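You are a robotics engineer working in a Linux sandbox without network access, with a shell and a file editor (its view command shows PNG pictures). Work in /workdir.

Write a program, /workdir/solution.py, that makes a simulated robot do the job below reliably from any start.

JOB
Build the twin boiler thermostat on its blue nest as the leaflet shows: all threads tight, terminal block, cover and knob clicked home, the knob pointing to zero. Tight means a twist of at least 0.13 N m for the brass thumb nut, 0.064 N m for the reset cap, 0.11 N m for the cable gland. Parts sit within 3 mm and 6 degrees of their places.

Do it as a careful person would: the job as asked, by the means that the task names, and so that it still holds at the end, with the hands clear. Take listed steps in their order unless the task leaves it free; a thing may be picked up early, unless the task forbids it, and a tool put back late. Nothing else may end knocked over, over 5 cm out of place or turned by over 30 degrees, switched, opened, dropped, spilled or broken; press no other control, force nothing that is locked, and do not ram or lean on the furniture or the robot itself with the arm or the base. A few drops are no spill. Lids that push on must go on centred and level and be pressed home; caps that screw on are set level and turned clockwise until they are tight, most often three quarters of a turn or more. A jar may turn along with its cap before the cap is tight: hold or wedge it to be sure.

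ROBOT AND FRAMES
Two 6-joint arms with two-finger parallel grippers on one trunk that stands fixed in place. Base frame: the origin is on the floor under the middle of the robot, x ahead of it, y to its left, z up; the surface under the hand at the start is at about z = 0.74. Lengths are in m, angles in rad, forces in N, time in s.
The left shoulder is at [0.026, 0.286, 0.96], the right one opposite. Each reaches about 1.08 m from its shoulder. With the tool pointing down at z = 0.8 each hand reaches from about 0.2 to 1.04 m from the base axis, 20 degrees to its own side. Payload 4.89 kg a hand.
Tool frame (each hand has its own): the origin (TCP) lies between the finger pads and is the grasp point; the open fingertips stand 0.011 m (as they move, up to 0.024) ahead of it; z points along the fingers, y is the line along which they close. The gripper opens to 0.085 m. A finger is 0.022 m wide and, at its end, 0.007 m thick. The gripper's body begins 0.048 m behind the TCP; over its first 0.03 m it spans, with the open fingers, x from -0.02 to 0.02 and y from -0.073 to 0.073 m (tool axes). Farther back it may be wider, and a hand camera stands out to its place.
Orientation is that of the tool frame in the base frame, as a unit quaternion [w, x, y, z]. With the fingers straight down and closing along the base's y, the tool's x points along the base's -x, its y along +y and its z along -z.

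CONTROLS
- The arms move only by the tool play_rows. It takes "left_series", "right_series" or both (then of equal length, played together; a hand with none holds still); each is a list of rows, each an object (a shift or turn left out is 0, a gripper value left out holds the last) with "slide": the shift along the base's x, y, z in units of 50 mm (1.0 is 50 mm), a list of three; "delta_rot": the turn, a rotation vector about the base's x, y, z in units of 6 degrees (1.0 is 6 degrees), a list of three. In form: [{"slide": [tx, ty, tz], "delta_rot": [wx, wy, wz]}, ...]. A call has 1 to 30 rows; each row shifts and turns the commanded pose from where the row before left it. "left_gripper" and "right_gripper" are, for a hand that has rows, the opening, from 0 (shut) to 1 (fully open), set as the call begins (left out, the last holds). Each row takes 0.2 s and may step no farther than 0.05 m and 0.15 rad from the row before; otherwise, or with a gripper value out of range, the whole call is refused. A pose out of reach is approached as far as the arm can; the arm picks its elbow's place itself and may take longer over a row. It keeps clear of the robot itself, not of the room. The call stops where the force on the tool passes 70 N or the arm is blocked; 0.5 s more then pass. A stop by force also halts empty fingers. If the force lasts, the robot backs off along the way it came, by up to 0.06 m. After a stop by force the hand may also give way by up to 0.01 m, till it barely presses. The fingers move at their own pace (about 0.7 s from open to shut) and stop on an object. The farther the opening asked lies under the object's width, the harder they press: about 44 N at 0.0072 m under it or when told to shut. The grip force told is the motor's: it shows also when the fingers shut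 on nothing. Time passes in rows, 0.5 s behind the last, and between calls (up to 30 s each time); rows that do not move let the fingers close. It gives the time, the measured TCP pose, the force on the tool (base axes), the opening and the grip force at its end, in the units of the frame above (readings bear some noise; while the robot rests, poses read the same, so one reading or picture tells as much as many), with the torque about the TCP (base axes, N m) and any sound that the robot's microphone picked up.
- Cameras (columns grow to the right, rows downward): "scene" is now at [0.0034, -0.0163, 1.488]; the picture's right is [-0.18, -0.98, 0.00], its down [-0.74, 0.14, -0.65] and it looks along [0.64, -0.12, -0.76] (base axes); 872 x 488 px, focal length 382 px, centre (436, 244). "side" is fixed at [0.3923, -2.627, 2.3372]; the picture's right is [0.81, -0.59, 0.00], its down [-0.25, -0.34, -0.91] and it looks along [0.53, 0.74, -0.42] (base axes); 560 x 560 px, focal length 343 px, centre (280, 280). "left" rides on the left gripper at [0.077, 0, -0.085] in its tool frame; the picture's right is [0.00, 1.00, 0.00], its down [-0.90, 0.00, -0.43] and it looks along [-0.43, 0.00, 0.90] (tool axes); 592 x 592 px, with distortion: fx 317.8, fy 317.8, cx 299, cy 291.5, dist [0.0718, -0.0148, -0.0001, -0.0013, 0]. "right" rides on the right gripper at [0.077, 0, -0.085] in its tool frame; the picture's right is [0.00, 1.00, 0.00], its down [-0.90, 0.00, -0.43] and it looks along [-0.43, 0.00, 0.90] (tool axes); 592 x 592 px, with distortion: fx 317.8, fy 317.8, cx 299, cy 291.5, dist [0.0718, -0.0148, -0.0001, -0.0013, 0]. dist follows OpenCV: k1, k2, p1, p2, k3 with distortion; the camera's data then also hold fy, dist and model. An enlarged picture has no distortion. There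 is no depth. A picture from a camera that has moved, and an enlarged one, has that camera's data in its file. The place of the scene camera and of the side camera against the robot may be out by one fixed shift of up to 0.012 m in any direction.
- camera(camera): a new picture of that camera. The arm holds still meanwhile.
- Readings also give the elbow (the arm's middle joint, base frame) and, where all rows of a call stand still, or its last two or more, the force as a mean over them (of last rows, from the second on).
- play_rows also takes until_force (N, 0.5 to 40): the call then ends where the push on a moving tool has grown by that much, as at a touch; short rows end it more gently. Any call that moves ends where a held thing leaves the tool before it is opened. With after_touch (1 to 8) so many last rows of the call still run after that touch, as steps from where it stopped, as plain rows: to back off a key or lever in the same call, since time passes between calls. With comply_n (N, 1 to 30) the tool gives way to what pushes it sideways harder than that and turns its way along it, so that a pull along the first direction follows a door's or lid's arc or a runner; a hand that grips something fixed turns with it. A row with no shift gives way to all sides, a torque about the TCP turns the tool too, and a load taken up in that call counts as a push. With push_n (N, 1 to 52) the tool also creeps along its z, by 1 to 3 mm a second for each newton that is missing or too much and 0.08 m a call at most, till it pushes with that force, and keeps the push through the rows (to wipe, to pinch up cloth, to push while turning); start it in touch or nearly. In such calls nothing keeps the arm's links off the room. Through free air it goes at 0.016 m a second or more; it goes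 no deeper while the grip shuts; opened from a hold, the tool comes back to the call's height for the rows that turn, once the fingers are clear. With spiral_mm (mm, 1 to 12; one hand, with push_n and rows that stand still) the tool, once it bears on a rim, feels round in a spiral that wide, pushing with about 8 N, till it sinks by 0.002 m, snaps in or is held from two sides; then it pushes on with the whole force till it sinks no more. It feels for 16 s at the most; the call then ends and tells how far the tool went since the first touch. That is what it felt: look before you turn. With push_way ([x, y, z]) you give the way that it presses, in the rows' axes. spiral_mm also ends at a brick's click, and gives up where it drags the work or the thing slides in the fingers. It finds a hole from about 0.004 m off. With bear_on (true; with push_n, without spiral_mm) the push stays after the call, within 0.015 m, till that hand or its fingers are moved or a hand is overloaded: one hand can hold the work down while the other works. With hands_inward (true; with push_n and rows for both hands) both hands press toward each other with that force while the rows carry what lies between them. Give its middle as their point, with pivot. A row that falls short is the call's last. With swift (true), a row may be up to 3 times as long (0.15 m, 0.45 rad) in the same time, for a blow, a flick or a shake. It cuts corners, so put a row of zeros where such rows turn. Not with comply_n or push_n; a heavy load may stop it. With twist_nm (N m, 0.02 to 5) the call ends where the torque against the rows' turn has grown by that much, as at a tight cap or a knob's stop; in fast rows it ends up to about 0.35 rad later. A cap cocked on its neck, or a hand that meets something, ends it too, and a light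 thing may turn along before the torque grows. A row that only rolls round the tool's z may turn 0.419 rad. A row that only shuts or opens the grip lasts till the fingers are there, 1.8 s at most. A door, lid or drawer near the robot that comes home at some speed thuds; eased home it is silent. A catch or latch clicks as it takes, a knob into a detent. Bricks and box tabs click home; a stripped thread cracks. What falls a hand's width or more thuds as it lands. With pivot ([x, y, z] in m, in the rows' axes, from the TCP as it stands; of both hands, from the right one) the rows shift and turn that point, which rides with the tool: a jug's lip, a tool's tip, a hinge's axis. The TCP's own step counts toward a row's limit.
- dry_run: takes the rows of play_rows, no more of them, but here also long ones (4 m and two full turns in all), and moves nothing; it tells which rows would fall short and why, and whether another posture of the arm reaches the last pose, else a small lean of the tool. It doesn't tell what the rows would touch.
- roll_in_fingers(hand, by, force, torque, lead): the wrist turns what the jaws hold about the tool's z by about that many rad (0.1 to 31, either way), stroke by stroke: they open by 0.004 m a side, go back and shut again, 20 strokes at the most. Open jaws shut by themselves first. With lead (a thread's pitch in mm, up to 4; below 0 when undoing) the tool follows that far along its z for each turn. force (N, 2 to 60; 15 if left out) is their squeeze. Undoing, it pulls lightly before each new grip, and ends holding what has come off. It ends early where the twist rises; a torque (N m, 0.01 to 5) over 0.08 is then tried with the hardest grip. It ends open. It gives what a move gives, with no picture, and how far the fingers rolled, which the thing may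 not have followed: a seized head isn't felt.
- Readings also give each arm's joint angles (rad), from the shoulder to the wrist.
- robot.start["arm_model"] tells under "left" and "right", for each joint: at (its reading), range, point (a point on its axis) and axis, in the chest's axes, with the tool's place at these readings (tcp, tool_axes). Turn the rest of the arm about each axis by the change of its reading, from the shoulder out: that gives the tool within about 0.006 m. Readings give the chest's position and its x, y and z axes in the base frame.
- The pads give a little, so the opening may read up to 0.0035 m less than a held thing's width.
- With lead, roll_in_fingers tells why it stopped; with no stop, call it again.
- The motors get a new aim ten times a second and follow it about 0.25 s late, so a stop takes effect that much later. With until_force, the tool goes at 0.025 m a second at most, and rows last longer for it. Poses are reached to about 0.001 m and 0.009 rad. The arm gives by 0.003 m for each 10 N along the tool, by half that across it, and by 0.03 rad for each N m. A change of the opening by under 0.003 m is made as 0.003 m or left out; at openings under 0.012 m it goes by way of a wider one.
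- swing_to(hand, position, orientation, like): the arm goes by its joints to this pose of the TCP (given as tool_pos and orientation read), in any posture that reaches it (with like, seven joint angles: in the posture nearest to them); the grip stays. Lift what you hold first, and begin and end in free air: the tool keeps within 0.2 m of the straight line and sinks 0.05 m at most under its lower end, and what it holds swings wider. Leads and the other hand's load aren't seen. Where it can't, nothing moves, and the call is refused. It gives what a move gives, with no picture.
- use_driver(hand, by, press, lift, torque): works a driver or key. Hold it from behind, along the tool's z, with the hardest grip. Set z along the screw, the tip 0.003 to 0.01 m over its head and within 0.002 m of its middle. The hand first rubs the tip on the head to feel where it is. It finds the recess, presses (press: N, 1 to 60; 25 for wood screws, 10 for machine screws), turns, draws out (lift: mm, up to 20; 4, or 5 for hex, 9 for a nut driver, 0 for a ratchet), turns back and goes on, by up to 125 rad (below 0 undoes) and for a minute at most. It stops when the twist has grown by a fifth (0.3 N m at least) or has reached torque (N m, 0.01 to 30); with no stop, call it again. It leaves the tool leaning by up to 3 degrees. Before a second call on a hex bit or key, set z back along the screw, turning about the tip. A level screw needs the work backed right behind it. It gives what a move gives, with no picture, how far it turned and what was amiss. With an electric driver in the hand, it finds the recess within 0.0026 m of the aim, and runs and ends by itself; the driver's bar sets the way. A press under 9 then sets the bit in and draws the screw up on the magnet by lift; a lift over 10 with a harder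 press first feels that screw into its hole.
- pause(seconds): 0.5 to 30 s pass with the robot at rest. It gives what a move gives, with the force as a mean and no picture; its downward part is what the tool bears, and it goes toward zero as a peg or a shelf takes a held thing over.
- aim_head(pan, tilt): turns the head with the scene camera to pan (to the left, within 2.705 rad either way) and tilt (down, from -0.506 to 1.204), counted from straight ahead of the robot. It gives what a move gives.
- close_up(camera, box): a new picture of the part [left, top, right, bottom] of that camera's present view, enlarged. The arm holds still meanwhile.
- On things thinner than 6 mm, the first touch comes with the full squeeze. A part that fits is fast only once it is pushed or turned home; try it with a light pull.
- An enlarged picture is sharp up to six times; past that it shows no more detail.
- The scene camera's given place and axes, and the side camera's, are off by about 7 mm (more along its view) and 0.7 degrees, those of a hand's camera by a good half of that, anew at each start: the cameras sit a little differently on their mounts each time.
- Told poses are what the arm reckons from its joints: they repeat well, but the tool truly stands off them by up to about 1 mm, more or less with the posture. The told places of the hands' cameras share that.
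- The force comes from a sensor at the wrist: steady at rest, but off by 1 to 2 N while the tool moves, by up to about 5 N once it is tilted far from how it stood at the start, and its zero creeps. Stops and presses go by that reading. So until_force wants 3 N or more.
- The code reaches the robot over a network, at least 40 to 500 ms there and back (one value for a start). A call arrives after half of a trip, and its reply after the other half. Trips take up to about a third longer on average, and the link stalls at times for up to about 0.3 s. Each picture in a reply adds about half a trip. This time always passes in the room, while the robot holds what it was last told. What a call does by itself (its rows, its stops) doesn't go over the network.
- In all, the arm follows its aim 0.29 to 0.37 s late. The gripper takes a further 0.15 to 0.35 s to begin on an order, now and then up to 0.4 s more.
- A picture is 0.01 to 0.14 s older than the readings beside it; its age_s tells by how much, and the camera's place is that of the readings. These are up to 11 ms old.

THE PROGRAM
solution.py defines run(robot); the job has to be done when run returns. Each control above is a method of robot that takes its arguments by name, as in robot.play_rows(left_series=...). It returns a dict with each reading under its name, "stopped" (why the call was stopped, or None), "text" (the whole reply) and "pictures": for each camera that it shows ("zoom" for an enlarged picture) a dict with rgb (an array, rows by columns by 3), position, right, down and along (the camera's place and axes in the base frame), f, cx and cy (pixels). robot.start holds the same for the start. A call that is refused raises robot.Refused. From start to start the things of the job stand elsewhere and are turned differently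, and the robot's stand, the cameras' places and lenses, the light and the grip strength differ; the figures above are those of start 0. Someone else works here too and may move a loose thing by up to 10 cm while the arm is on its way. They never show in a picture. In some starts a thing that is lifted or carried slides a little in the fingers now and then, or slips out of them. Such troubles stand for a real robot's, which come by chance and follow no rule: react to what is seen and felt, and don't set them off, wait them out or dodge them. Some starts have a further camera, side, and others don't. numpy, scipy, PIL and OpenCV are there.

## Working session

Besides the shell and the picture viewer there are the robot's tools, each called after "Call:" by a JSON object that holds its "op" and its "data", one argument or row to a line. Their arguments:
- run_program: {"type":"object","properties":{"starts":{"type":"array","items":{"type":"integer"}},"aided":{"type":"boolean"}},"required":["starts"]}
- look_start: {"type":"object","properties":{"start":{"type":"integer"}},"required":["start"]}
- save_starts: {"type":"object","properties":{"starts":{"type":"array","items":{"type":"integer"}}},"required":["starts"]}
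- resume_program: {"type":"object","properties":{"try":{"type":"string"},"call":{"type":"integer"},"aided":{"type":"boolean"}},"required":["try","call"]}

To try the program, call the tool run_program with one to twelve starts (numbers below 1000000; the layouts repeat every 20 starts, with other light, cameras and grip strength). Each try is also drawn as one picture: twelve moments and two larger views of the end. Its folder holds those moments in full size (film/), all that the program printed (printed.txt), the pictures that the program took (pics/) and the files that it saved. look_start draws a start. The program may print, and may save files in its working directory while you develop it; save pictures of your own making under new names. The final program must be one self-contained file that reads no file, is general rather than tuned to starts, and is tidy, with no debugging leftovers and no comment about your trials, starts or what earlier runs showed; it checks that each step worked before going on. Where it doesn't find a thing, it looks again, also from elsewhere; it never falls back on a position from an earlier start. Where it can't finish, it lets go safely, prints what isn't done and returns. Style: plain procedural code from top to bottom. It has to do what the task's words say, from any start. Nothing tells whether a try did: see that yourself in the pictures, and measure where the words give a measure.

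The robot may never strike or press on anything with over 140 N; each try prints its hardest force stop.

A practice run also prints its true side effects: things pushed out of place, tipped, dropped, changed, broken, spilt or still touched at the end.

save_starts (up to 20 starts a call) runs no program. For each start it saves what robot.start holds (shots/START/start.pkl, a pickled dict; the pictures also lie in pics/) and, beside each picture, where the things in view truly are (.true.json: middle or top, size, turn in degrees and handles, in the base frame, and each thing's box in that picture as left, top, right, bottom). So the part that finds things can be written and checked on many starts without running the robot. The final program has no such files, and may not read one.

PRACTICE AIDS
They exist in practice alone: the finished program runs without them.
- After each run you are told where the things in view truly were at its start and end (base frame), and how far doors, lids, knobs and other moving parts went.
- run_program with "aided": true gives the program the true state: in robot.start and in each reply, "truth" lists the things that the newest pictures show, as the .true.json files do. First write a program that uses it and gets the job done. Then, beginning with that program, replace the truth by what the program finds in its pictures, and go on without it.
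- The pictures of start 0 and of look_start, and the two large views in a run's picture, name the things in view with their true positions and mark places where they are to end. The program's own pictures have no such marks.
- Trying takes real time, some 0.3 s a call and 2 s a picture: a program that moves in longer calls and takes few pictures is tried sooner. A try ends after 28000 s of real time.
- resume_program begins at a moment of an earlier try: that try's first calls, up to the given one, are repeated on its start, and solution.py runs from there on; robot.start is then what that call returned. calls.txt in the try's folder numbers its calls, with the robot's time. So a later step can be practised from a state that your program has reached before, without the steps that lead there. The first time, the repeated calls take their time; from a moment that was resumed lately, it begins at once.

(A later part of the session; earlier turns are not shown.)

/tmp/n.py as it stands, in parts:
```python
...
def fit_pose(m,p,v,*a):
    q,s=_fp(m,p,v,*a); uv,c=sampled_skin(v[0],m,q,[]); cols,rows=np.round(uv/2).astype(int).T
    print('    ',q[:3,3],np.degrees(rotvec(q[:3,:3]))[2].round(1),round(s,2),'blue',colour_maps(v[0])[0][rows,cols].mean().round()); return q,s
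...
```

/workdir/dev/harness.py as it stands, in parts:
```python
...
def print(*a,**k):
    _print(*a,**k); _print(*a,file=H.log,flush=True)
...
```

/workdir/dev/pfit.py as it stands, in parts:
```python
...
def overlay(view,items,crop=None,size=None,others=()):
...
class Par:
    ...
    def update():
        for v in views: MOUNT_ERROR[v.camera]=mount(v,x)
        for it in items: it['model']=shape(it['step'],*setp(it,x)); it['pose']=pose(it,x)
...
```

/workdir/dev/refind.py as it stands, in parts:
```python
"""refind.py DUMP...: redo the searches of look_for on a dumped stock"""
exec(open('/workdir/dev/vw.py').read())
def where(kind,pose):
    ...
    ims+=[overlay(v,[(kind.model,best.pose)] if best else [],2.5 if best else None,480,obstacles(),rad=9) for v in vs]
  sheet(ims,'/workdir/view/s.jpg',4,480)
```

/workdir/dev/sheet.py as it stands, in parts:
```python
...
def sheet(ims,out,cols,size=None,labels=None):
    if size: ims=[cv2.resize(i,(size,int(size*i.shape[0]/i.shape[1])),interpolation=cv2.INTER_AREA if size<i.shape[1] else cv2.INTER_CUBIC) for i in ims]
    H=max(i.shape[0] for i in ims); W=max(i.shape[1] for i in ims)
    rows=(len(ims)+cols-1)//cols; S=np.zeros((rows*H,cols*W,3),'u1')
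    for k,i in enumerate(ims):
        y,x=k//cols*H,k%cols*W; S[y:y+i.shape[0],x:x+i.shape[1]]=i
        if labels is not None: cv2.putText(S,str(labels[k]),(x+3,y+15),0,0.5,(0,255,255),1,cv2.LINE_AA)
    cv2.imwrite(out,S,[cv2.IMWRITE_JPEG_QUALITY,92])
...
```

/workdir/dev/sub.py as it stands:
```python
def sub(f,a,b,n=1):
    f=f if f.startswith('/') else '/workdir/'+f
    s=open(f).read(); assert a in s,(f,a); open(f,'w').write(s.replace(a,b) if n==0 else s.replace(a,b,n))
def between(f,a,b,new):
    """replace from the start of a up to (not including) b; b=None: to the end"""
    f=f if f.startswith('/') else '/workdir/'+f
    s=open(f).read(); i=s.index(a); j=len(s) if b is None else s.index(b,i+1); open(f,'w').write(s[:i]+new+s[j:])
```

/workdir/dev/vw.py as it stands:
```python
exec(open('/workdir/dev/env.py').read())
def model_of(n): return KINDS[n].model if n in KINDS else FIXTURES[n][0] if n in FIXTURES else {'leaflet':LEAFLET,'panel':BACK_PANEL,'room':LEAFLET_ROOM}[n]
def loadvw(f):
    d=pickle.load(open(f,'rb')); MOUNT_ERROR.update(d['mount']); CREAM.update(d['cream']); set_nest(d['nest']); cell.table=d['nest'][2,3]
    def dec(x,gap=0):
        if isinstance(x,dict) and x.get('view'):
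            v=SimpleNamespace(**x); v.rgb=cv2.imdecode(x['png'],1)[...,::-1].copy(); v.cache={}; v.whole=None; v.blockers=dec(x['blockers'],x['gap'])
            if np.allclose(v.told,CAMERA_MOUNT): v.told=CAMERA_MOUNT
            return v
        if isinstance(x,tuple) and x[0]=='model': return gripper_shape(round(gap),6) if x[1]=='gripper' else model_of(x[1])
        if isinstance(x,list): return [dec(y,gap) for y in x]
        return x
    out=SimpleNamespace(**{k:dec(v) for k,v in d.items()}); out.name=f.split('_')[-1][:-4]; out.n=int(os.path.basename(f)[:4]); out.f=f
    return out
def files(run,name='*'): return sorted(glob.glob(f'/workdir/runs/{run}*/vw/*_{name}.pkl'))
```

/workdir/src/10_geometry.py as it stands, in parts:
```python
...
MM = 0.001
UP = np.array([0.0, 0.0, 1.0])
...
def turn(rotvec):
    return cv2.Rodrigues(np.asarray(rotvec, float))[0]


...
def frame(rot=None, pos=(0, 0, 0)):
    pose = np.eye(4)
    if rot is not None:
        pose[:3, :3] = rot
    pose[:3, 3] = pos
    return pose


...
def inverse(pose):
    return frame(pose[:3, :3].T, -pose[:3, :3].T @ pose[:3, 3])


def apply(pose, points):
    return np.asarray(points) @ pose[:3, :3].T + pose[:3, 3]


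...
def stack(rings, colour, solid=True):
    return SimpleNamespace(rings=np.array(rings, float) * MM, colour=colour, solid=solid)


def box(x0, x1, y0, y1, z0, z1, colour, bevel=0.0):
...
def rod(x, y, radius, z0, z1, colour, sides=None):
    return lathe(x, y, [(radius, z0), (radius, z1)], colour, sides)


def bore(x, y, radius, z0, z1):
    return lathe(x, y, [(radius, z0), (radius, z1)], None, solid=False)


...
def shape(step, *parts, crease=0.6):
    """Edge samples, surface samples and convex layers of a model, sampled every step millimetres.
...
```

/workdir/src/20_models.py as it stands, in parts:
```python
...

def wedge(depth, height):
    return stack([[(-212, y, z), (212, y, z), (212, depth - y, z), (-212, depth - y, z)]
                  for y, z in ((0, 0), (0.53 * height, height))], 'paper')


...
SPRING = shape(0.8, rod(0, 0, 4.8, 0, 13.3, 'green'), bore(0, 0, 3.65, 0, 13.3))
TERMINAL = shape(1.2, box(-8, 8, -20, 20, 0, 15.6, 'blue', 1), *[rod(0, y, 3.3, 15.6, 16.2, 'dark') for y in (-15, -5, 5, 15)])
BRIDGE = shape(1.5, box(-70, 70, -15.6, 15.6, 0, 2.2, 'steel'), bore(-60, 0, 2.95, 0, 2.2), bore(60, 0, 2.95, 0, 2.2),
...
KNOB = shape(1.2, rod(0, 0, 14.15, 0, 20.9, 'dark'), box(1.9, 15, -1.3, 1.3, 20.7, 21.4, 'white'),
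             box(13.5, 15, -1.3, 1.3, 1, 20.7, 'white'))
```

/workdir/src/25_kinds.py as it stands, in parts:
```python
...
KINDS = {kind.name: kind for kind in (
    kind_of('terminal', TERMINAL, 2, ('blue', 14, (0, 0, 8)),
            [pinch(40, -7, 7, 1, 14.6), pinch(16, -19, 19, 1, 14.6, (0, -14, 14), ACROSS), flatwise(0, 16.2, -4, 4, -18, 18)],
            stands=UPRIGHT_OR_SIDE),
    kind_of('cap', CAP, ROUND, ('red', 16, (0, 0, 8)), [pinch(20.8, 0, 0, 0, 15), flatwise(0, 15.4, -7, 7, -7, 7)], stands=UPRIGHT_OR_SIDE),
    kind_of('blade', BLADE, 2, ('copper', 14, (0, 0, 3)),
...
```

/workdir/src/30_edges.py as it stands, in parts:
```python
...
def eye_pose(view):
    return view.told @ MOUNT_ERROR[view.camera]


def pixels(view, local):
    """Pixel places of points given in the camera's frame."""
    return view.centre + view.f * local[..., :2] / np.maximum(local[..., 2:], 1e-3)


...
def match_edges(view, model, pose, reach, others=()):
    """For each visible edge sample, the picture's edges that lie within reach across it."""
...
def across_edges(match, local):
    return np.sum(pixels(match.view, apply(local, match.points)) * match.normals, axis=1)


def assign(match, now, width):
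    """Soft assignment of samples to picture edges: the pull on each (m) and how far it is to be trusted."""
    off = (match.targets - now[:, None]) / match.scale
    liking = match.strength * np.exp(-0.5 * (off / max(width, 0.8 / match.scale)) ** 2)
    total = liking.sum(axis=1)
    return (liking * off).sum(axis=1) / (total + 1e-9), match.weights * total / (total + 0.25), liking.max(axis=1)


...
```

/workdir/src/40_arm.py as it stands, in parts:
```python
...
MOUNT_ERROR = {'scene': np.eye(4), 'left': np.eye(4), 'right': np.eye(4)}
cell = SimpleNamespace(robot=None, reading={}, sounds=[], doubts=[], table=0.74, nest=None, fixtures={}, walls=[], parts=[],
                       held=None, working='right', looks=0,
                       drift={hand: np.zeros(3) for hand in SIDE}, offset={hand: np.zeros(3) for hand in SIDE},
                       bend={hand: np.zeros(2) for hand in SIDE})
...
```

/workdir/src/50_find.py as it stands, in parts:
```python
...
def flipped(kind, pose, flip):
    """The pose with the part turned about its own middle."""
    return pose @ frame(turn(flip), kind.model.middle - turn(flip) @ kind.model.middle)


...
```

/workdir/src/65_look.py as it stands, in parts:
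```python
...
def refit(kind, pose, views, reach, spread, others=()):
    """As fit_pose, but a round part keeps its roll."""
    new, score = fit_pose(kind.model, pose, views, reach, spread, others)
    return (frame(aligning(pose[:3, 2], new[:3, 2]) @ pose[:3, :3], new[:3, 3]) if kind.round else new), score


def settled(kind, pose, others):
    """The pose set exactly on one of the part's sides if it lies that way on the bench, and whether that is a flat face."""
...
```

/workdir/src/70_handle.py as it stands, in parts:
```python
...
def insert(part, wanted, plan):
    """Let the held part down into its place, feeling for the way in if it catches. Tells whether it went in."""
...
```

```bash
cd /workdir && cat src/10_geometry.py
```

```text
import cv2
import numpy as np
from functools import lru_cache
from itertools import product
from scipy.spatial import ConvexHull, cKDTree
from scipy.spatial.transform import Rotation
from types import SimpleNamespace

# ---------------------------------------------------------------- rigid motions

MM = 0.001
UP = np.array([0.0, 0.0, 1.0])


def unit(v):
    v = np.asarray(v, float)
    return v / np.maximum(np.linalg.norm(v, axis=-1, keepdims=True), 1e-12)


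def turn(rotvec):
    return cv2.Rodrigues(np.asarray(rotvec, float))[0]


def rotvec(rot):
    return Rotation.from_matrix(rot).as_rotvec()


def frame(rot=None, pos=(0, 0, 0)):
    pose = np.eye(4)
    if rot is not None:
        pose[:3, :3] = rot
    pose[:3, 3] = pos
    return pose


def at(x=0.0, y=0.0, z=0.0, yaw=0.0):
    """A pose from millimetres and a turn about z."""
    return frame(turn([0, 0, yaw]), (x * MM, y * MM, z * MM))


def inverse(pose):
    return frame(pose[:3, :3].T, -pose[:3, :3].T @ pose[:3, 3])


def apply(pose, points):
    return np.asarray(points) @ pose[:3, :3].T + pose[:3, 3]


def shifted(pose, shift):
    return frame(pose[:3, :3], pose[:3, 3] + shift)


def twist(x):
    return frame(turn(x[3:6]), x[:3])


def angle(a, b):
    return float(np.arccos(np.clip(unit(a) @ unit(b), -1, 1)))


def aligning(a, b):
    """The least rotation that takes direction a to direction b."""
    axis = np.cross(a, b)
    if np.linalg.norm(axis) < 1e-9:
        axis = np.cross(a, [0.6, 0.8, 0.0]) if abs(unit(a)[2]) > 0.5 else np.cross(a, UP)
    return turn(unit(axis) * angle(a, b))


# ---------------------------------------------------------------- shapes
# A shape is a union of stacks; a stack is a pile of convex polygons (given in mm).


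def stack(rings, colour, solid=True):
    return SimpleNamespace(rings=np.array(rings, float) * MM, colour=colour, solid=solid)


def box(x0, x1, y0, y1, z0, z1, colour, bevel=0.0):
    def ring(z, inset):
        a, b, c, d = x0 + inset, x1 - inset, y0 + inset, y1 - inset
        if not bevel:
            return [(a, c, z), (b, c, z), (b, d, z), (a, d, z)]
        e = bevel - 0.6 * inset
        return [(a, c + e, z), (a + e, c, z), (b - e, c, z), (b, c + e, z),
                (b, d - e, z), (b - e, d, z), (a + e, d, z), (a, d - e, z)]
    levels = [(z0, bevel), (z0 + bevel, 0), (z1 - bevel, 0), (z1, bevel)] if bevel else [(z0, 0), (z1, 0)]
    return stack([ring(*level) for level in levels], colour)


def lathe(x, y, profile, colour, sides=None, solid=True):
    """A turned body from (radius, height) pairs; with sides, a prism with its corners at that radius."""
    n = sides or (12 if max(r for r, _ in profile) < 4.9 else 24)
    grow = 1.0 if sides else 1.0 + (np.pi / n) ** 2 / 4
    steps = np.arange(n) * 2 * np.pi / n
    return stack([[(x + grow * r * np.cos(a), y + grow * r * np.sin(a), z) for a in steps] for r, z in profile],
                 colour, solid)


def rod(x, y, radius, z0, z1, colour, sides=None):
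    return lathe(x, y, [(radius, z0), (radius, z1)], colour, sides)


def bore(x, y, radius, z0, z1):
    return lathe(x, y, [(radius, z0), (radius, z1)], None, solid=False)


def stack_normals(rings):
    following = np.roll(rings, -1, axis=1)
    return unit(np.cross(following[1:] - rings[:-1], rings[1:] - following[:-1]))


def stack_edges(part):
    """Ends of each edge and the normals of the two faces that meet in it."""
    rings, sides = part.rings, stack_normals(part.rings) * (1 if part.solid else -1)
    cap = np.tile(UP, (1, rings.shape[1], 1))
    faces = np.concatenate([-cap, sides, cap])
    edges = np.stack([rings, np.roll(rings, -1, axis=1), faces[:-1], faces[1:]], axis=2).reshape(-1, 4, 3)
    if not part.solid:
        return edges
    ribs = np.stack([rings[:-1], rings[1:], np.roll(sides, 1, axis=1), sides], axis=2).reshape(-1, 4, 3)
    return np.concatenate([edges, ribs])


def stack_slabs(part):
    """The stack's convex layers as (bounding planes, corners, colour)."""
    slabs = []
    for low, high, normals in zip(part.rings, part.rings[1:], stack_normals(part.rings)):
        if high[0, 2] - low[0, 2] > 0.05 * MM:
            planes = np.tile([0.0, 0.0, 1.0, -high[0, 2]], (26, 1))
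            planes[1] = [0.0, 0.0, -1.0, low[0, 2]]
            planes[2:2 + len(low)] = np.column_stack([normals, -np.sum(normals * low, axis=1)])
            slabs.append((planes, np.concatenate([low, high]), part.colour))
    return slabs


def stack_skin(part, step, rng):
    """Points strewn evenly over the stack's surface, with their normals."""
    rings = np.concatenate([np.broadcast_to(part.rings[:1].mean(axis=1), part.rings[:1].shape), part.rings,
                            np.broadcast_to(part.rings[-1:].mean(axis=1), part.rings[:1].shape)])
    following = np.roll(rings, -1, axis=1)
    corners = np.concatenate([np.stack([rings[:-1], following[:-1], following[1:]], axis=2),
                              np.stack([rings[:-1], following[1:], rings[1:]], axis=2)]).reshape(-1, 3, 3)
    normals = np.cross(corners[:, 1] - corners[:, 0], corners[:, 2] - corners[:, 0])
    area = np.cumsum(np.linalg.norm(normals, axis=1) / 2)
    count = int(area[-1] / step ** 2) + 1
    chosen = np.searchsorted(area, (np.arange(count) + 0.5) * area[-1] / count)
    return np.einsum('nk,nkj->nj', rng.dirichlet([1, 1, 1], count), corners[chosen]), unit(normals[chosen])


def shape(step, *parts, crease=0.6):
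    """Edge samples, surface samples and convex layers of a model, sampled every step millimetres.
    An edge counts as sharp where the cosine between its faces' normals is under crease."""
    step *= MM
    edges = np.concatenate([stack_edges(part) for part in parts])
    length = np.linalg.norm(edges[:, 1] - edges[:, 0], axis=1)
    count = np.ceil(length / step + 1e-6).astype(int)
    index = np.repeat(np.arange(len(edges)), count)
    share = np.concatenate([(np.arange(n) + 0.5) / n for n in count])[:, None]
    planes, slabs, paints = zip(*[slab for part in parts if part.solid for slab in stack_slabs(part)])
    corners = np.concatenate(slabs)
    model = SimpleNamespace(
        step=step, index=index, share=share, low=corners.min(axis=0), high=corners.max(axis=0),
        points=edges[index, 0] * (1 - share) + edges[index, 1] * share,
        tangents=unit(edges[index, 1] - edges[index, 0]), faces=edges[index, 2:], weights=(length / count / step)[index],
        sharp=np.sum(edges[index, 2] * edges[index, 3], axis=1) < crease,
        planes=np.array(planes), slabs=slabs, paints=paints, corners=corners, templates={},
        centres=np.array([c.mean(axis=0) for c in slabs]),
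        radii=np.array([np.linalg.norm(c - c.mean(axis=0), axis=1).max() for c in slabs]))
    model.middle = (model.low + model.high) / 2
    model.radius = np.linalg.norm(corners - model.middle, axis=1).max()
    rng = np.random.default_rng(0)
    skins = [(*stack_skin(part, step, rng), part.colour) for part in parts if part.solid]
    skin, normals = np.concatenate([s[0] for s in skins]), np.concatenate([s[1] for s in skins])
    colours = np.concatenate([[s[2]] * len(s[0]) for s in skins])
    keep = clearance(model, skin + 0.2 * MM * normals, MM) > 0
    for part in parts:
        if not part.solid:
            low, high = part.rings[0].mean(axis=0), part.rings[-1].mean(axis=0)
            wide = np.linalg.norm(part.rings[0, 0] - low)
            keep &= (np.linalg.norm(skin[:, :2] - low[:2], axis=1) > wide) | (skin[:, 2] < low[2] - 0.1 * MM) \
                | (skin[:, 2] > high[2] + 0.1 * MM)
    model.skin, model.normals, model.colours = skin[keep], normals[keep], colours[keep]
    model.cloud = np.concatenate([model.skin, model.points[model.sharp]])
    return model


def resting_sides(model):
    """The directions, in a model's frame, that can point up when it lies on a flat top."""
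    planes, middle = ConvexHull(model.corners).equations, model.skin.mean(axis=0)
    feet = middle - (planes[:, :3] @ middle + planes[:, 3])[:, None] * planes[:, :3]
    return -planes[(feet @ planes[:, :3].T + planes[:, 3]).max(axis=1) < 0.02 * MM, :3]


def squared_distances(a, b):
    return np.sum(a * a, axis=1)[:, None] - 2 * a @ b.T + np.sum(b * b, axis=1)


def clearance(model, points, limit):
    """Distance of each point from the model, negative inside, at most limit."""
    result = np.full(len(points), limit, float)
    near = np.flatnonzero(np.all((points > model.low - limit) & (points < model.high + limit), axis=1))
    for some in np.array_split(near, len(near) // 2000 + 1):
        i, s = np.nonzero(squared_distances(points[some], model.centres) < (model.radii + limit) ** 2)
        planes = model.planes[s]
        depth = np.einsum('nkj,nj->nk', planes[..., :3], points[some[i]]) + planes[..., 3]
        np.minimum.at(result, some[i], depth.max(axis=1))
    return result


def hidden(model, points, eye, shrink=0.3 * MM):
    """Which points the model hides from the eye; all in the model's frame."""
    way = points - eye
    far = np.linalg.norm(way, axis=1)
    way /= far[:, None]
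    centres = model.centres - eye
    along = way @ centres.T
    i, s = np.nonzero((np.sum(centres ** 2, axis=1) - along ** 2 < model.radii ** 2)
                      & (along - model.radii < far[:, None]))
    outside = (model.planes[..., :3] @ eye + model.planes[..., 3] + shrink)[s]
    slope = np.einsum('nkj,nj->nk', model.planes[s, :, :3], way[i]) + 1e-12
    crossing = -outside / slope
    enter = np.where(slope < 0, crossing, 0).max(axis=1)
    leave = np.where(slope > 0, crossing, far[i, None]).min(axis=1)
    result = np.zeros(len(points), bool)
    result[i[enter < np.minimum(leave, far[i])]] = True
    return result
```

```bash
cd /workdir && export OMP_NUM_THREADS=1 OPENBLAS_NUM_THREADS=1 && cat > /tmp/t1.py <<'E'
exec(open('/workdir/dev/vw.py').read())
F=[f for f in files('023_start76','terminal')]
ims=[]
for f in F:
    d=loadvw(f)
    if d.ride or d.n not in (382,385,401,419,422,436,439,442,459,461,485): continue
    if any(d.n==n for n,_ in ims): continue
    im=overlay(d.views[-1],[(TERMINAL,d.new)],1.15,450,rad=0) ; 
    v=d.views[-1]; local=inverse(eye_pose(v))@d.new; uv=pixels(v,apply(local,TERMINAL.corners)); c=(uv.min(0)+uv.max(0))/2; r=(uv.max(0)-uv.min(0)).max()*.6
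    M=np.array([[225/r,0,225-c[0]*225/r],[0,225/r,225-c[1]*225/r]]); im=cv2.warpAffine(v.rgb[...,::-1],M,(450,450),flags=cv2.INTER_CUBIC)
    cv2.putText(im,str(d.n),(3,14),0,.5,(0,255,255),1); ims.append((d.n,im))
sheet([i for _,i in ims],'/workdir/view/s.jpg',4,450)
E
python3 /tmp/t1.py
```

```text
(no output)
```

View /workdir/view/s.jpg

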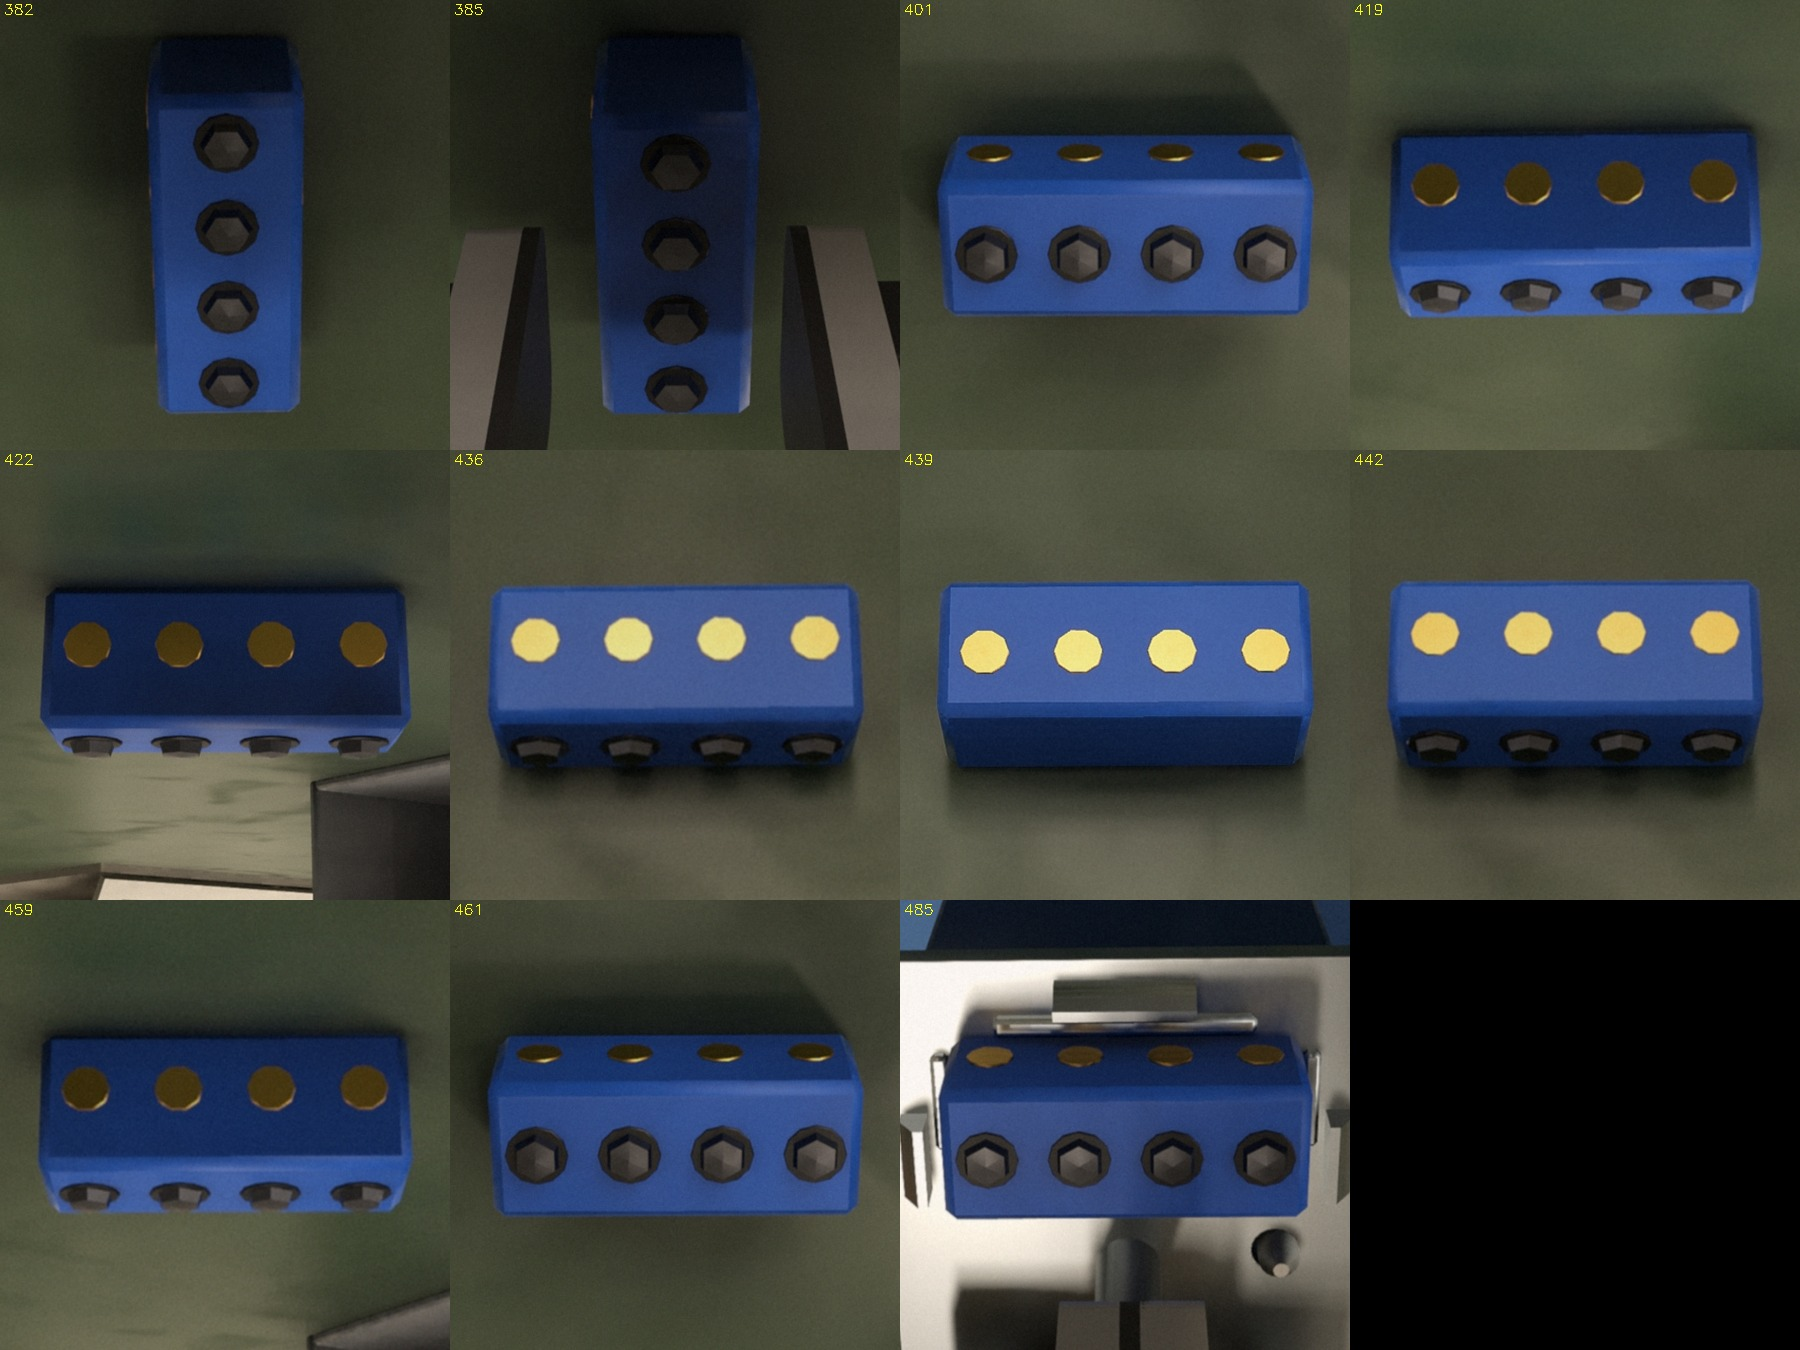

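```bash
cd /workdir && export OMP_NUM_THREADS=1 OPENBLAS_NUM_THREADS=1 && cat > /tmp/t2.py <<'E'
exec(open('/workdir/dev/vw.py').read())
def stud(x,y,z,r,colour):
    a=np.linspace(0.3,np.pi-0.3,6)
    return stack([[(-x,y-w,h),(x,y-w,h),(x,y+w,h),(-x,y+w,h)] for w,h in zip(r*np.sin(a),z-r*np.cos(a))],colour)
def evidence(model,pose,views,others,base=.35):
    tot=0
    for view in views:
        m=match_edges(view,model,pose,.7*MM,others)
        if m: tot+=m.weights@(assign(m,across_edges(m,inverse(eye_pose(view))@pose),.4*MM)[2]-base)
    return tot*model.step/MM
def term(z=7,r=2.55,x=8.2,rs=3.3,h=16.2,top=15.6,w=8):
    return shape(1.2,box(-w,w,-20,20,0,top,'blue',1),*[p for y in(-15,-5,5,15) for p in (rod(0,y,rs,top,h,'dark'),stud(x,y,z,r,'brass'))])
D=[]
for f in files('023_start7[2346]','terminal'):
    d=loadvw(f)
    if d.ride or len(d.views)>1 or ('start76' in f and d.n in(419,422,436,439)): continue
    D.append((d,dict(MOUNT_ERROR)))
print(len(D))
def total(m):
    s=[]
    for d,me in D:
        MOUNT_ERROR.update(me); p,sc=fit_pose(m,d.new,d.views,1.4*MM,[.003,.003,.0001,.002,.002,.08],d.others); s.append(sc)
    return np.mean(s)
print('old',total(TERMINAL))
P=dict(z=7,r=2.55,x=8.2,rs=3.3,h=16.2,top=15.6,w=8)
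for it in range(2):
  for k,st in dict(z=.3,r=.15,x=.15,rs=.1,h=.25,top=.2,w=.1).items():
    c={v:total(term(**{**P,k:v})) for v in (P[k]-st,P[k],P[k]+st)}; P[k]=max(c,key=c.get); print(k,{round(a,2):round(b,3) for a,b in c.items()})
E
python3 /tmp/t2.py
```

```text
23
old 0.8398996941669554
z {6.7: np.float64(0.814), 7: np.float64(0.815), 7.3: np.float64(0.808)}
r {2.4: np.float64(0.809), 2.55: np.float64(0.815), 2.7: np.float64(0.813)}
x {8.05: np.float64(0.805), 8.2: np.float64(0.815), 8.35: np.float64(0.806)}
rs {3.2: np.float64(0.804), 3.3: np.float64(0.815), 3.4: np.float64(0.811)}
h {15.95: np.float64(0.818), 16.2: np.float64(0.815), 16.45: np.float64(0.806)}
top {15.4: np.float64(0.804), 15.6: np.float64(0.818), 15.8: np.float64(0.824)}
w {7.9: np.float64(0.802), 8: np.float64(0.824), 8.1: np.float64(0.822)}
z {6.7: np.float64(0.821), 7: np.float64(0.824), 7.3: np.float64(0.818)}
r {2.4: np.float64(0.817), 2.55: np.float64(0.824), 2.7: np.float64(0.823)}
x {8.05: np.float64(0.815), 8.2: np.float64(0.824), 8.35: np.float64(0.815)}
rs {3.2: np.float64(0.808), 3.3: np.float64(0.824), 3.4: np.float64(0.825)}
h {15.7: np.float64(0.815), 15.95: np.float64(0.825), 16.2: np.float64(0.822)}
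top {15.6: np.float64(0.816), 15.8: np.float64(0.825), 16.0: np.float64(0.819)}
w {7.9: np.float64(0.803), 8: np.float64(0.825), 8.1: np.float64(0.823)}
```

```bash
cd /workdir && export OMP_NUM_THREADS=1 OPENBLAS_NUM_THREADS=1 && python3 - <<'E'
import sys; sys.path.insert(0,'dev')
from sub import *
sub('src/20_models.py','''def wedge(''','''def stud(x, y, z, radius, colour):
    """A round bar that reaches from -x to x."""
    steps = np.linspace(0.3, np.pi - 0.3, 6)
    return stack([[(-x, y - half, level), (x, y - half, level), (x, y + half, level), (-x, y + half, level)]
                  for half, level in zip(radius * np.sin(steps), z - radius * np.cos(steps))], colour)


def wedge(''')
sub('src/20_models.py',"""TERMINAL = shape(1.2, box(-8, 8, -20, 20, 0, 15.6, 'blue', 1), *[rod(0, y, 3.3, 15.6, 16.2, 'dark') for y in (-15, -5, 5, 15)])""",
"""TERMINAL = shape(1.2, box(-8, 8, -20, 20, 0, 15.7, 'blue', 1),
                 *[part for y in (-15, -5, 5, 15) for part in (rod(0, y, 3.35, 15.7, 16.1, 'dark'), stud(8.2, y, 7, 2.6, 'brass'))])""")
E
cat > /tmp/t3.py <<'E'
exec(open('/workdir/dev/vw.py').read())
name=sys.argv[1]; kind=KINDS[name]; ims=[]; seen=set()
for f in files(sys.argv[2],name):
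    n=(f.split('/')[-3],int(os.path.basename(f)[:4]))
    if n in seen: continue
    seen.add(n)
    d=loadvw(f)
    if d.ride or len(d.views)>1 or (len(sys.argv)>3 and n[1] not in map(int,sys.argv[3].split(','))): continue
    v=d.views[-1]; local=inverse(eye_pose(v))@d.new; uv=pixels(v,apply(local,kind.model.corners)); c=(uv.min(0)+uv.max(0))/2; r=(uv.max(0)-uv.min(0)).max()*.6
    M=np.array([[225/r,0,225-c[0]*225/r],[0,225/r,225-c[1]*225/r]]); im=cv2.warpAffine(v.rgb[...,::-1],M,(450,450),flags=cv2.INTER_CUBIC)
    im=np.uint8(255*(im/255.)**.6)
    cv2.putText(im,f'{n[0][-2:]} {n[1]} {d.new[2,:3].round(1)}',(3,14),0,.5,(0,255,255),1); ims.append(im)
sheet(ims[:16],'/workdir/view/s.jpg',4,450)
E
python3 /tmp/t3.py knob 023_start75 735,753,755,774,1004,1023,1119,1121,1124,1138,1140,1062
```

```text
(no output)
```

View /workdir/view/s.jpg

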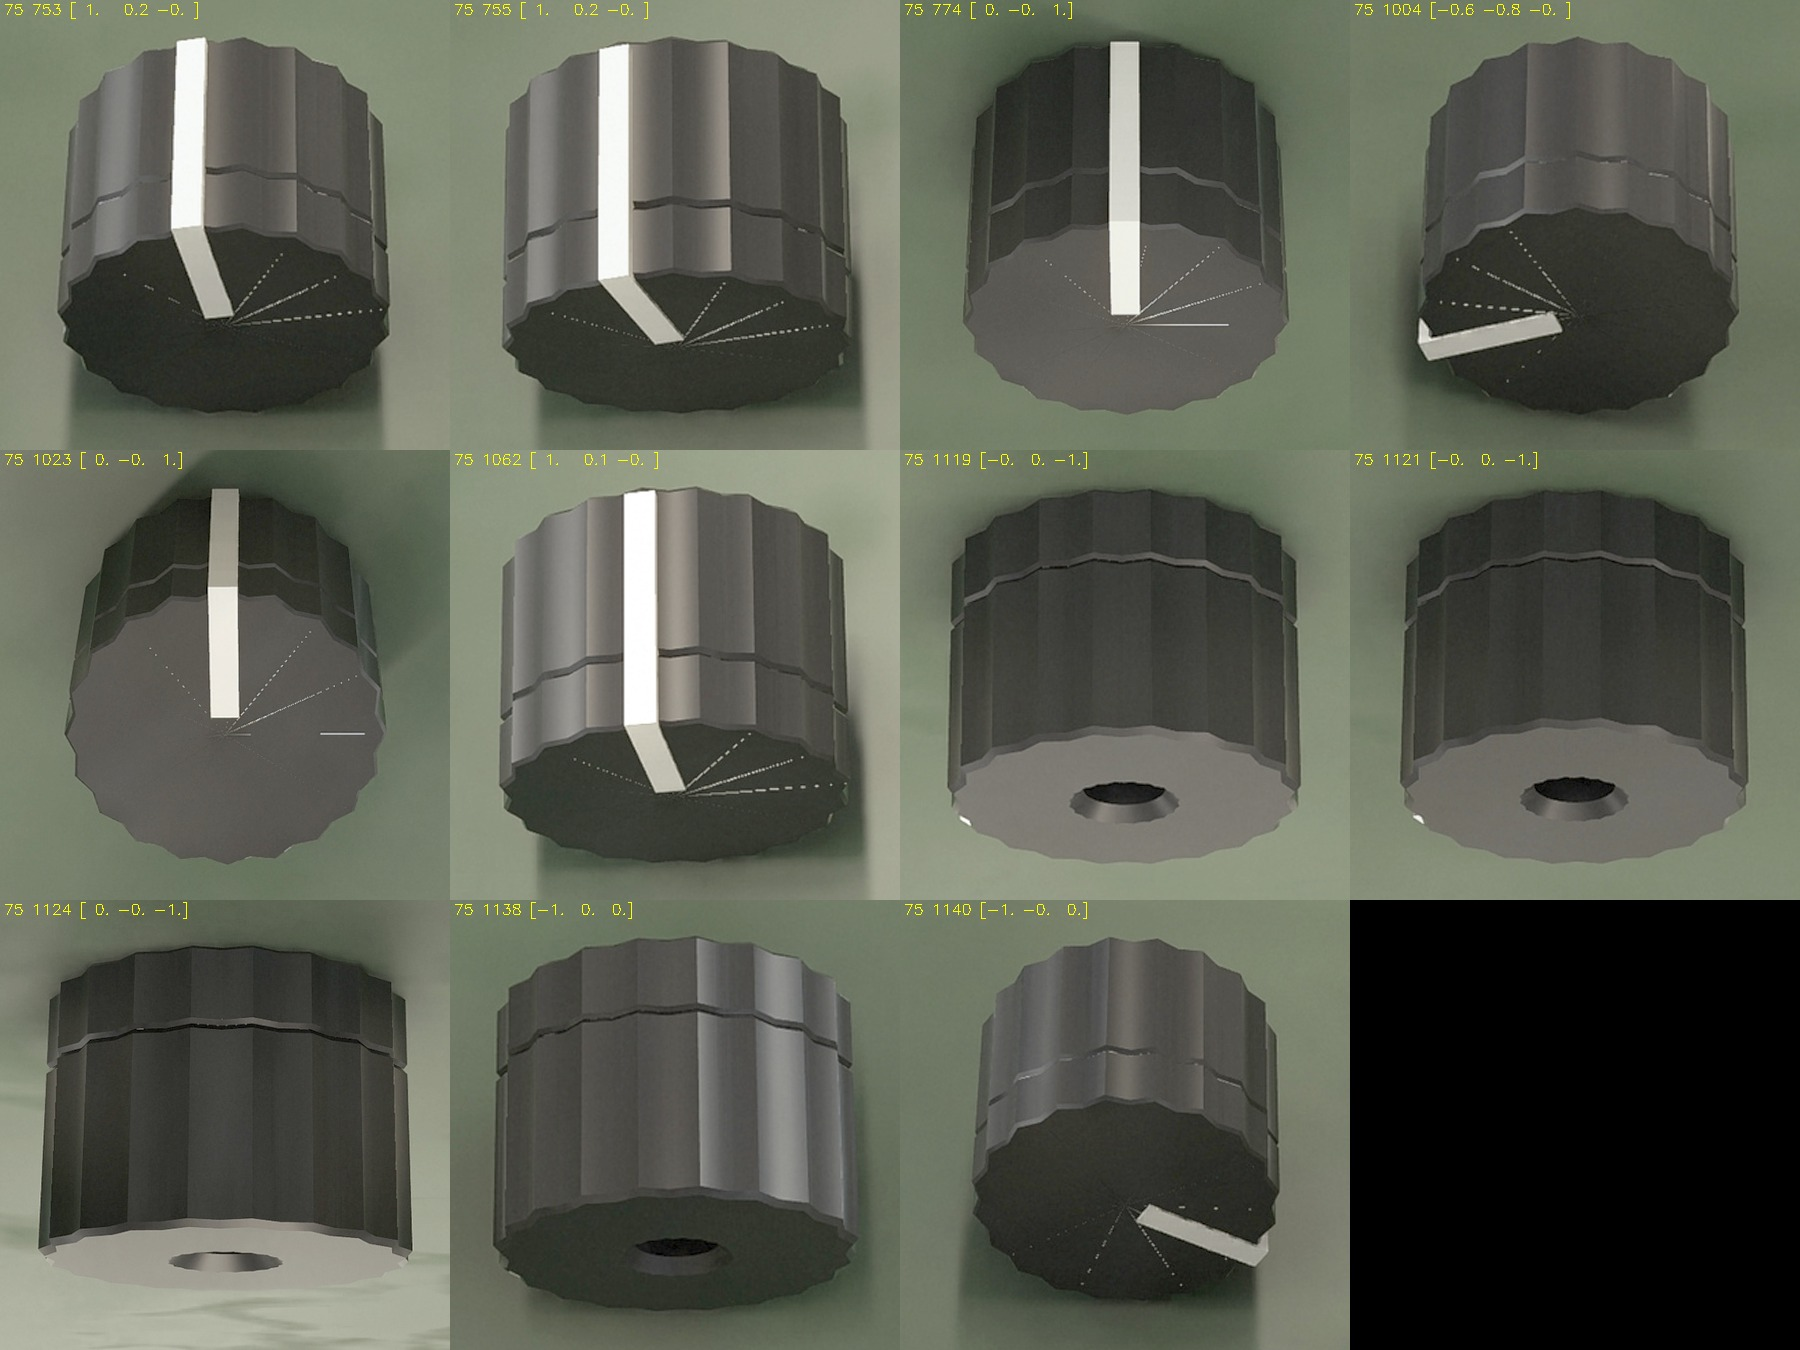

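```bash
cd /workdir && export OMP_NUM_THREADS=1 OPENBLAS_NUM_THREADS=1 && cat dev/flip.py; ls runs/01[78]*/vw/*lab* ; python3 - <<'E'
import sys; sys.path.insert(0,'dev')
from sub import *
sub('src/20_models.py',"""             box(13.5, 15, -1.3, 1.3, 1, 20.7, 'white'))""","""             box(13.5, 15, -1.3, 1.3, 1, 20.7, 'white'), bore(0, 0, 4.3, 0, 2))""")
sub('src/50_find.py',"""    return pose @ frame(turn(flip), kind.model.middle - turn(flip) @ kind.model.middle)""","""    return pose @ frame(turn(flip), kind.model.middle[2] * (UP - turn(flip) @ UP))""")
E
cat > /tmp/t4.py <<'E'
exec(open('/workdir/dev/vw.py').read())
def evidence(model,pose,views,others,base=.35):
    tot=0
    for view in views:
        m=match_edges(view,model,pose,.7*MM,others)
        if m: tot+=m.weights@(assign(m,across_edges(m,inverse(eye_pose(view))@pose),.4*MM)[2]-base)
    return tot*model.step/MM
name=sys.argv[1]; kind=KINDS[name]; seen=set()
FL={'terminal':[(0,a,0) for a in(90,180,270)],'blade':[(180,0,0)],'nut':[(180,0,0)],'cap':[(180,0,0)],'knob':[(180,0,0),(0,0,10),(0,0,-10),(0,0,180)],'cover':[(0,0,180),(180,0,0),(0,180,0)]}[name]
rows=[]
for f in [f for r in sys.argv[2].split(',') for f in files(r,name)]:
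    n=(f.split('/')[-3],int(os.path.basename(f)[:4]))
    if n in seen: continue
    seen.add(n)
    d=loadvw(f)
    if d.ride or len(d.views)>1: continue
    e=[]
    for fl in [(0,0,0),*FL]:
        p=flipped(kind,d.new,np.radians(fl)); p,flat=settled(kind,p,d.others)
        p,s=refit(kind,p,d.views,1.4*MM,[.002,.002,.0001 if flat else .001,.002 if flat else .02,.002 if flat else .02,.03],d.others)
        e.append((evidence(kind.model,p,d.views,d.others),s))
    e=np.array(e); rows.append(e[0,0]-e[1:,0].max())
    if rows[-1]<float(sys.argv[3]): print(n,d.new[2,:3].round(1),'z',round((d.new[2,3]-cell.table)*1000),'ev',e[:,0].round(),'share',e[:,1].round(2))
print(len(rows),np.percentile(rows,[5,25,50,75]))
E
python3 /tmp/t4.py terminal 016,023 15; python3 /tmp/t4.py blade 016,022,023 15;  python3 /tmp/t4.py knob 016,023 8
```

```text
def build_in(kind,seat):
    for name in H.flip[H.start]:
        part=[p for p in cell.parts if p.kind.name==name][0]; k=part.kind
        part.pose=flipped(k,part.pose,UPSIDE_DOWN); seat=cell.nest@ON_NEST@dict(STEPS)[name]
        for _ in range(6):
            if part.pose is None: look_for(part)
            if part.pose is None: break
            p,plan=next_move([part],seat)
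            if plan is None or plan.target.seat: break
            take(p,plan) and put(p,plan)
            if cell.held is not None: set_aside(cell.held)
        if part.pose is not None:
            views=pictures_around(apply(part.pose,k.model.middle),.02)+pictures_around(apply(part.pose,k.model.middle),.05)
            print('LAB',name,where(k,part.pose)); dump('lab',views=views,pose=part.pose,kind=name)
    return False
runs/017_start58/vw/0125_0045_lab.pkl
runs/017_start58/vw/0138_0045_lab.pkl
runs/017_start58/vw/0171_0060_lab.pkl
runs/018_start58/vw/0108_0033_lab.pkl
('023_start76', 419) [-0. -0. -1.] z 16 ev [ 36.  60. 130.  35.] share [0.55 0.71 0.82 0.47]
('023_start76', 422) [ 0.  0. -1.] z 16 ev [11. 34. 97.  3.] share [0.42 0.57 0.71 0.36]
('023_start76', 436) [-1.  0. -0.] z 8 ev [ 30.  60. 119.  55.] share [0.51 0.72 0.78 0.54]
('023_start76', 439) [-1.  0. -0.] z 8 ev [12. 47. 98. 55.] share [0.39 0.63 0.89 0.54]
77 [14.983 61.368 81.102 86.522]
('016_start60', 446) [0. 0. 1.] z 0 ev [-105.  -75.] share [0.06 0.06]
130 [ 69.979  91.393 111.238 123.382]
('016_start62', 951) [ 1.  -0.1  0. ] z 14 ev [31. 15. 22. 25. 34.] share [0.49 0.42 0.46 0.47 0.55]
('016_start62', 953) [ 1. -0. -0.] z 14 ev [29. 20. 29. 83. 25.] share [0.48 0.45 0.48 0.72 0.49]
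('016_start62', 956) [ 1.  -0.1  0. ] z 14 ev [31. 28. 21. 70. 27.] share [0.5  0.48 0.45 0.68 0.5 ]
('016_start62', 970) [ 0. -0.  1.] z 0 ev [30. 28. 28. 48. 39.] share [0.47 0.47 0.48 0.57 0.58]
('023_start75', 753) [ 1.   0.2 -0. ] z 14 ev [33. 25. 82. 42. 31.] share [0.5  0.47 0.73 0.53 0.52]
('023_start75', 755) [ 1.   0.2 -0. ] z 14 ev [37. 33. 38. 56. 39.] share [0.53 0.5  0.53 0.61 0.6 ]
('023_start75', 758) [1.  0.2 0. ] z 13 ev [55. 56. 74. 48. 46.] share [0.64 0.63 0.69 0.59 0.66]
('023_start75', 772) [0. 0. 1.] z 0 ev [29. 26. 44. 34. 35.] share [0.49 0.47 0.56 0.51 0.56]
('023_start75', 791) [ 1.   0.2 -0. ] z 14 ev [34. 23. 82. 41. 31.] share [0.51 0.46 0.73 0.53 0.53]
('023_start75', 793) [ 1.   0.2 -0. ] z 14 ev [37. 33. 38. 56. 40.] share [0.52 0.5  0.53 0.61 0.6 ]
('023_start75', 796) [ 1.   0.2 -0. ] z 14 ev [54. 55. 50. 65. 50.] share [0.62 0.62 0.6  0.67 0.69]
('023_start75', 810) [ 0. -0.  1.] z 0 ev [41. 35. 35. 42. 44.] share [0.55 0.52 0.53 0.55 0.63]
('023_start75', 831) [ 1.  -0.2 -0. ] z 14 ev [80. 61. 55. 80. 36.] share [0.75 0.65 0.62 0.75 0.59]
('023_start75', 834) [ 1.  -0.2 -0. ] z 15 ev [82. 71. 66. 82. 47.] share [0.78 0.7  0.68 0.78 0.68]
('023_start75', 867) [ 1.   0.2 -0. ] z 14 ev [80. 53. 80. 55. 32.] share [0.72 0.59 0.72 0.6  0.52]
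('023_start75', 869) [ 1.   0.2 -0. ] z 14 ev [80. 55. 80. 56. 35.] share [0.73 0.61 0.73 0.62 0.58]
('023_start75', 872) [ 1.   0.2 -0. ] z 14 ev [78. 66. 78. 65. 43.] share [0.75 0.67 0.75 0.67 0.65]
('023_start75', 905) [ 1.  -0.2 -0. ] z 14 ev [30. 20. 22. 30. 31.] share [0.48 0.44 0.46 0.48 0.52]
('023_start75', 907) [ 1.  -0.2 -0. ] z 14 ev [44. 37. 38. 34. 36.] share [0.55 0.53 0.52 0.51 0.57]
('023_start75', 910) [ 1.  -0.2 -0. ] z 14 ev [43. 40. 52. 84. 42.] share [0.56 0.54 0.61 0.75 0.63]
('023_start75', 924) [ 0. -0.  1.] z 0 ev [55. 47. 37. 86. 41.] share [0.62 0.57 0.53 0.77 0.61]
('023_start75', 943) [ 1.   0.2 -0. ] z 14 ev [48. 35. 48. 39. 32.] share [0.57 0.52 0.57 0.53 0.53]
('023_start75', 945) [1. 0. 0.] z 14 ev [54. 48. 51. 54. 32.] share [0.6  0.58 0.58 0.6  0.55]
('023_start75', 947) [ 1.  0. -0.] z 14 ev [44. 35. 46. 44. 26.] share [0.55 0.52 0.56 0.55 0.49]
('023_start75', 950) [1.  0.2 0. ] z 14 ev [49. 39. 48. 43. 35.] share [0.58 0.53 0.58 0.55 0.55]
('023_start75', 983) [ 1.   0.1 -0. ] z 14 ev [31. 24. 82. 42. 31.] share [0.49 0.45 0.73 0.53 0.52]
('023_start75', 985) [ 1.   0.1 -0. ] z 14 ev [38. 32. 84. 37. 37.] share [0.53 0.5  0.75 0.52 0.57]
('023_start75', 988) [1.  0.2 0. ] z 14 ev [41. 38. 41. 48. 46.] share [0.56 0.54 0.56 0.58 0.66]
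('023_start75', 1062) [ 1.   0.1 -0. ] z 14 ev [58. 55. 53. 47. 34.] share [0.63 0.6  0.59 0.57 0.56]
('023_start75', 1065) [1.  0.1 0. ] z 14 ev [68. 65. 80. 58. 47.] share [0.7  0.66 0.75 0.65 0.67]
('023_start75', 1098) [ 1.   0.1 -0. ] z 14 ev [30. 21. 80. 38. 28.] share [0.48 0.44 0.72 0.52 0.51]
('023_start75', 1100) [ 1.   0.2 -0. ] z 14 ev [35. 31. 35. 55. 38.] share [0.52 0.5  0.52 0.61 0.6 ]
('023_start75', 1103) [1.  0.1 0. ] z 14 ev [43. 42. 89. 43. 46.] share [0.57 0.55 0.78 0.57 0.65]
('023_start75', 1119) [-0.  0. -1.] z 21 ev [59. 42. 57. 57. 52.] share [0.72 0.6  0.72 0.72 0.6 ]
('023_start75', 1121) [-0.  0. -1.] z 21 ev [54. 38. 55. 55. 45.] share [0.69 0.58 0.7  0.7  0.57]
('023_start75', 1124) [ 0. -0. -1.] z 21 ev [49. 42. 55. 56. 45.] share [0.68 0.64 0.71 0.71 0.57]
('023_start75', 1138) [-1.  0.  0.] z 15 ev [41. 33. 42. 43. 39.] share [0.6  0.55 0.62 0.63 0.54]
('023_start75', 1140) [-1. -0.  0.] z 15 ev [31. 31. 31. 28. 22.] share [0.53 0.54 0.53 0.51 0.45]
122 [-45.684   0.016  26.399  33.882]
```

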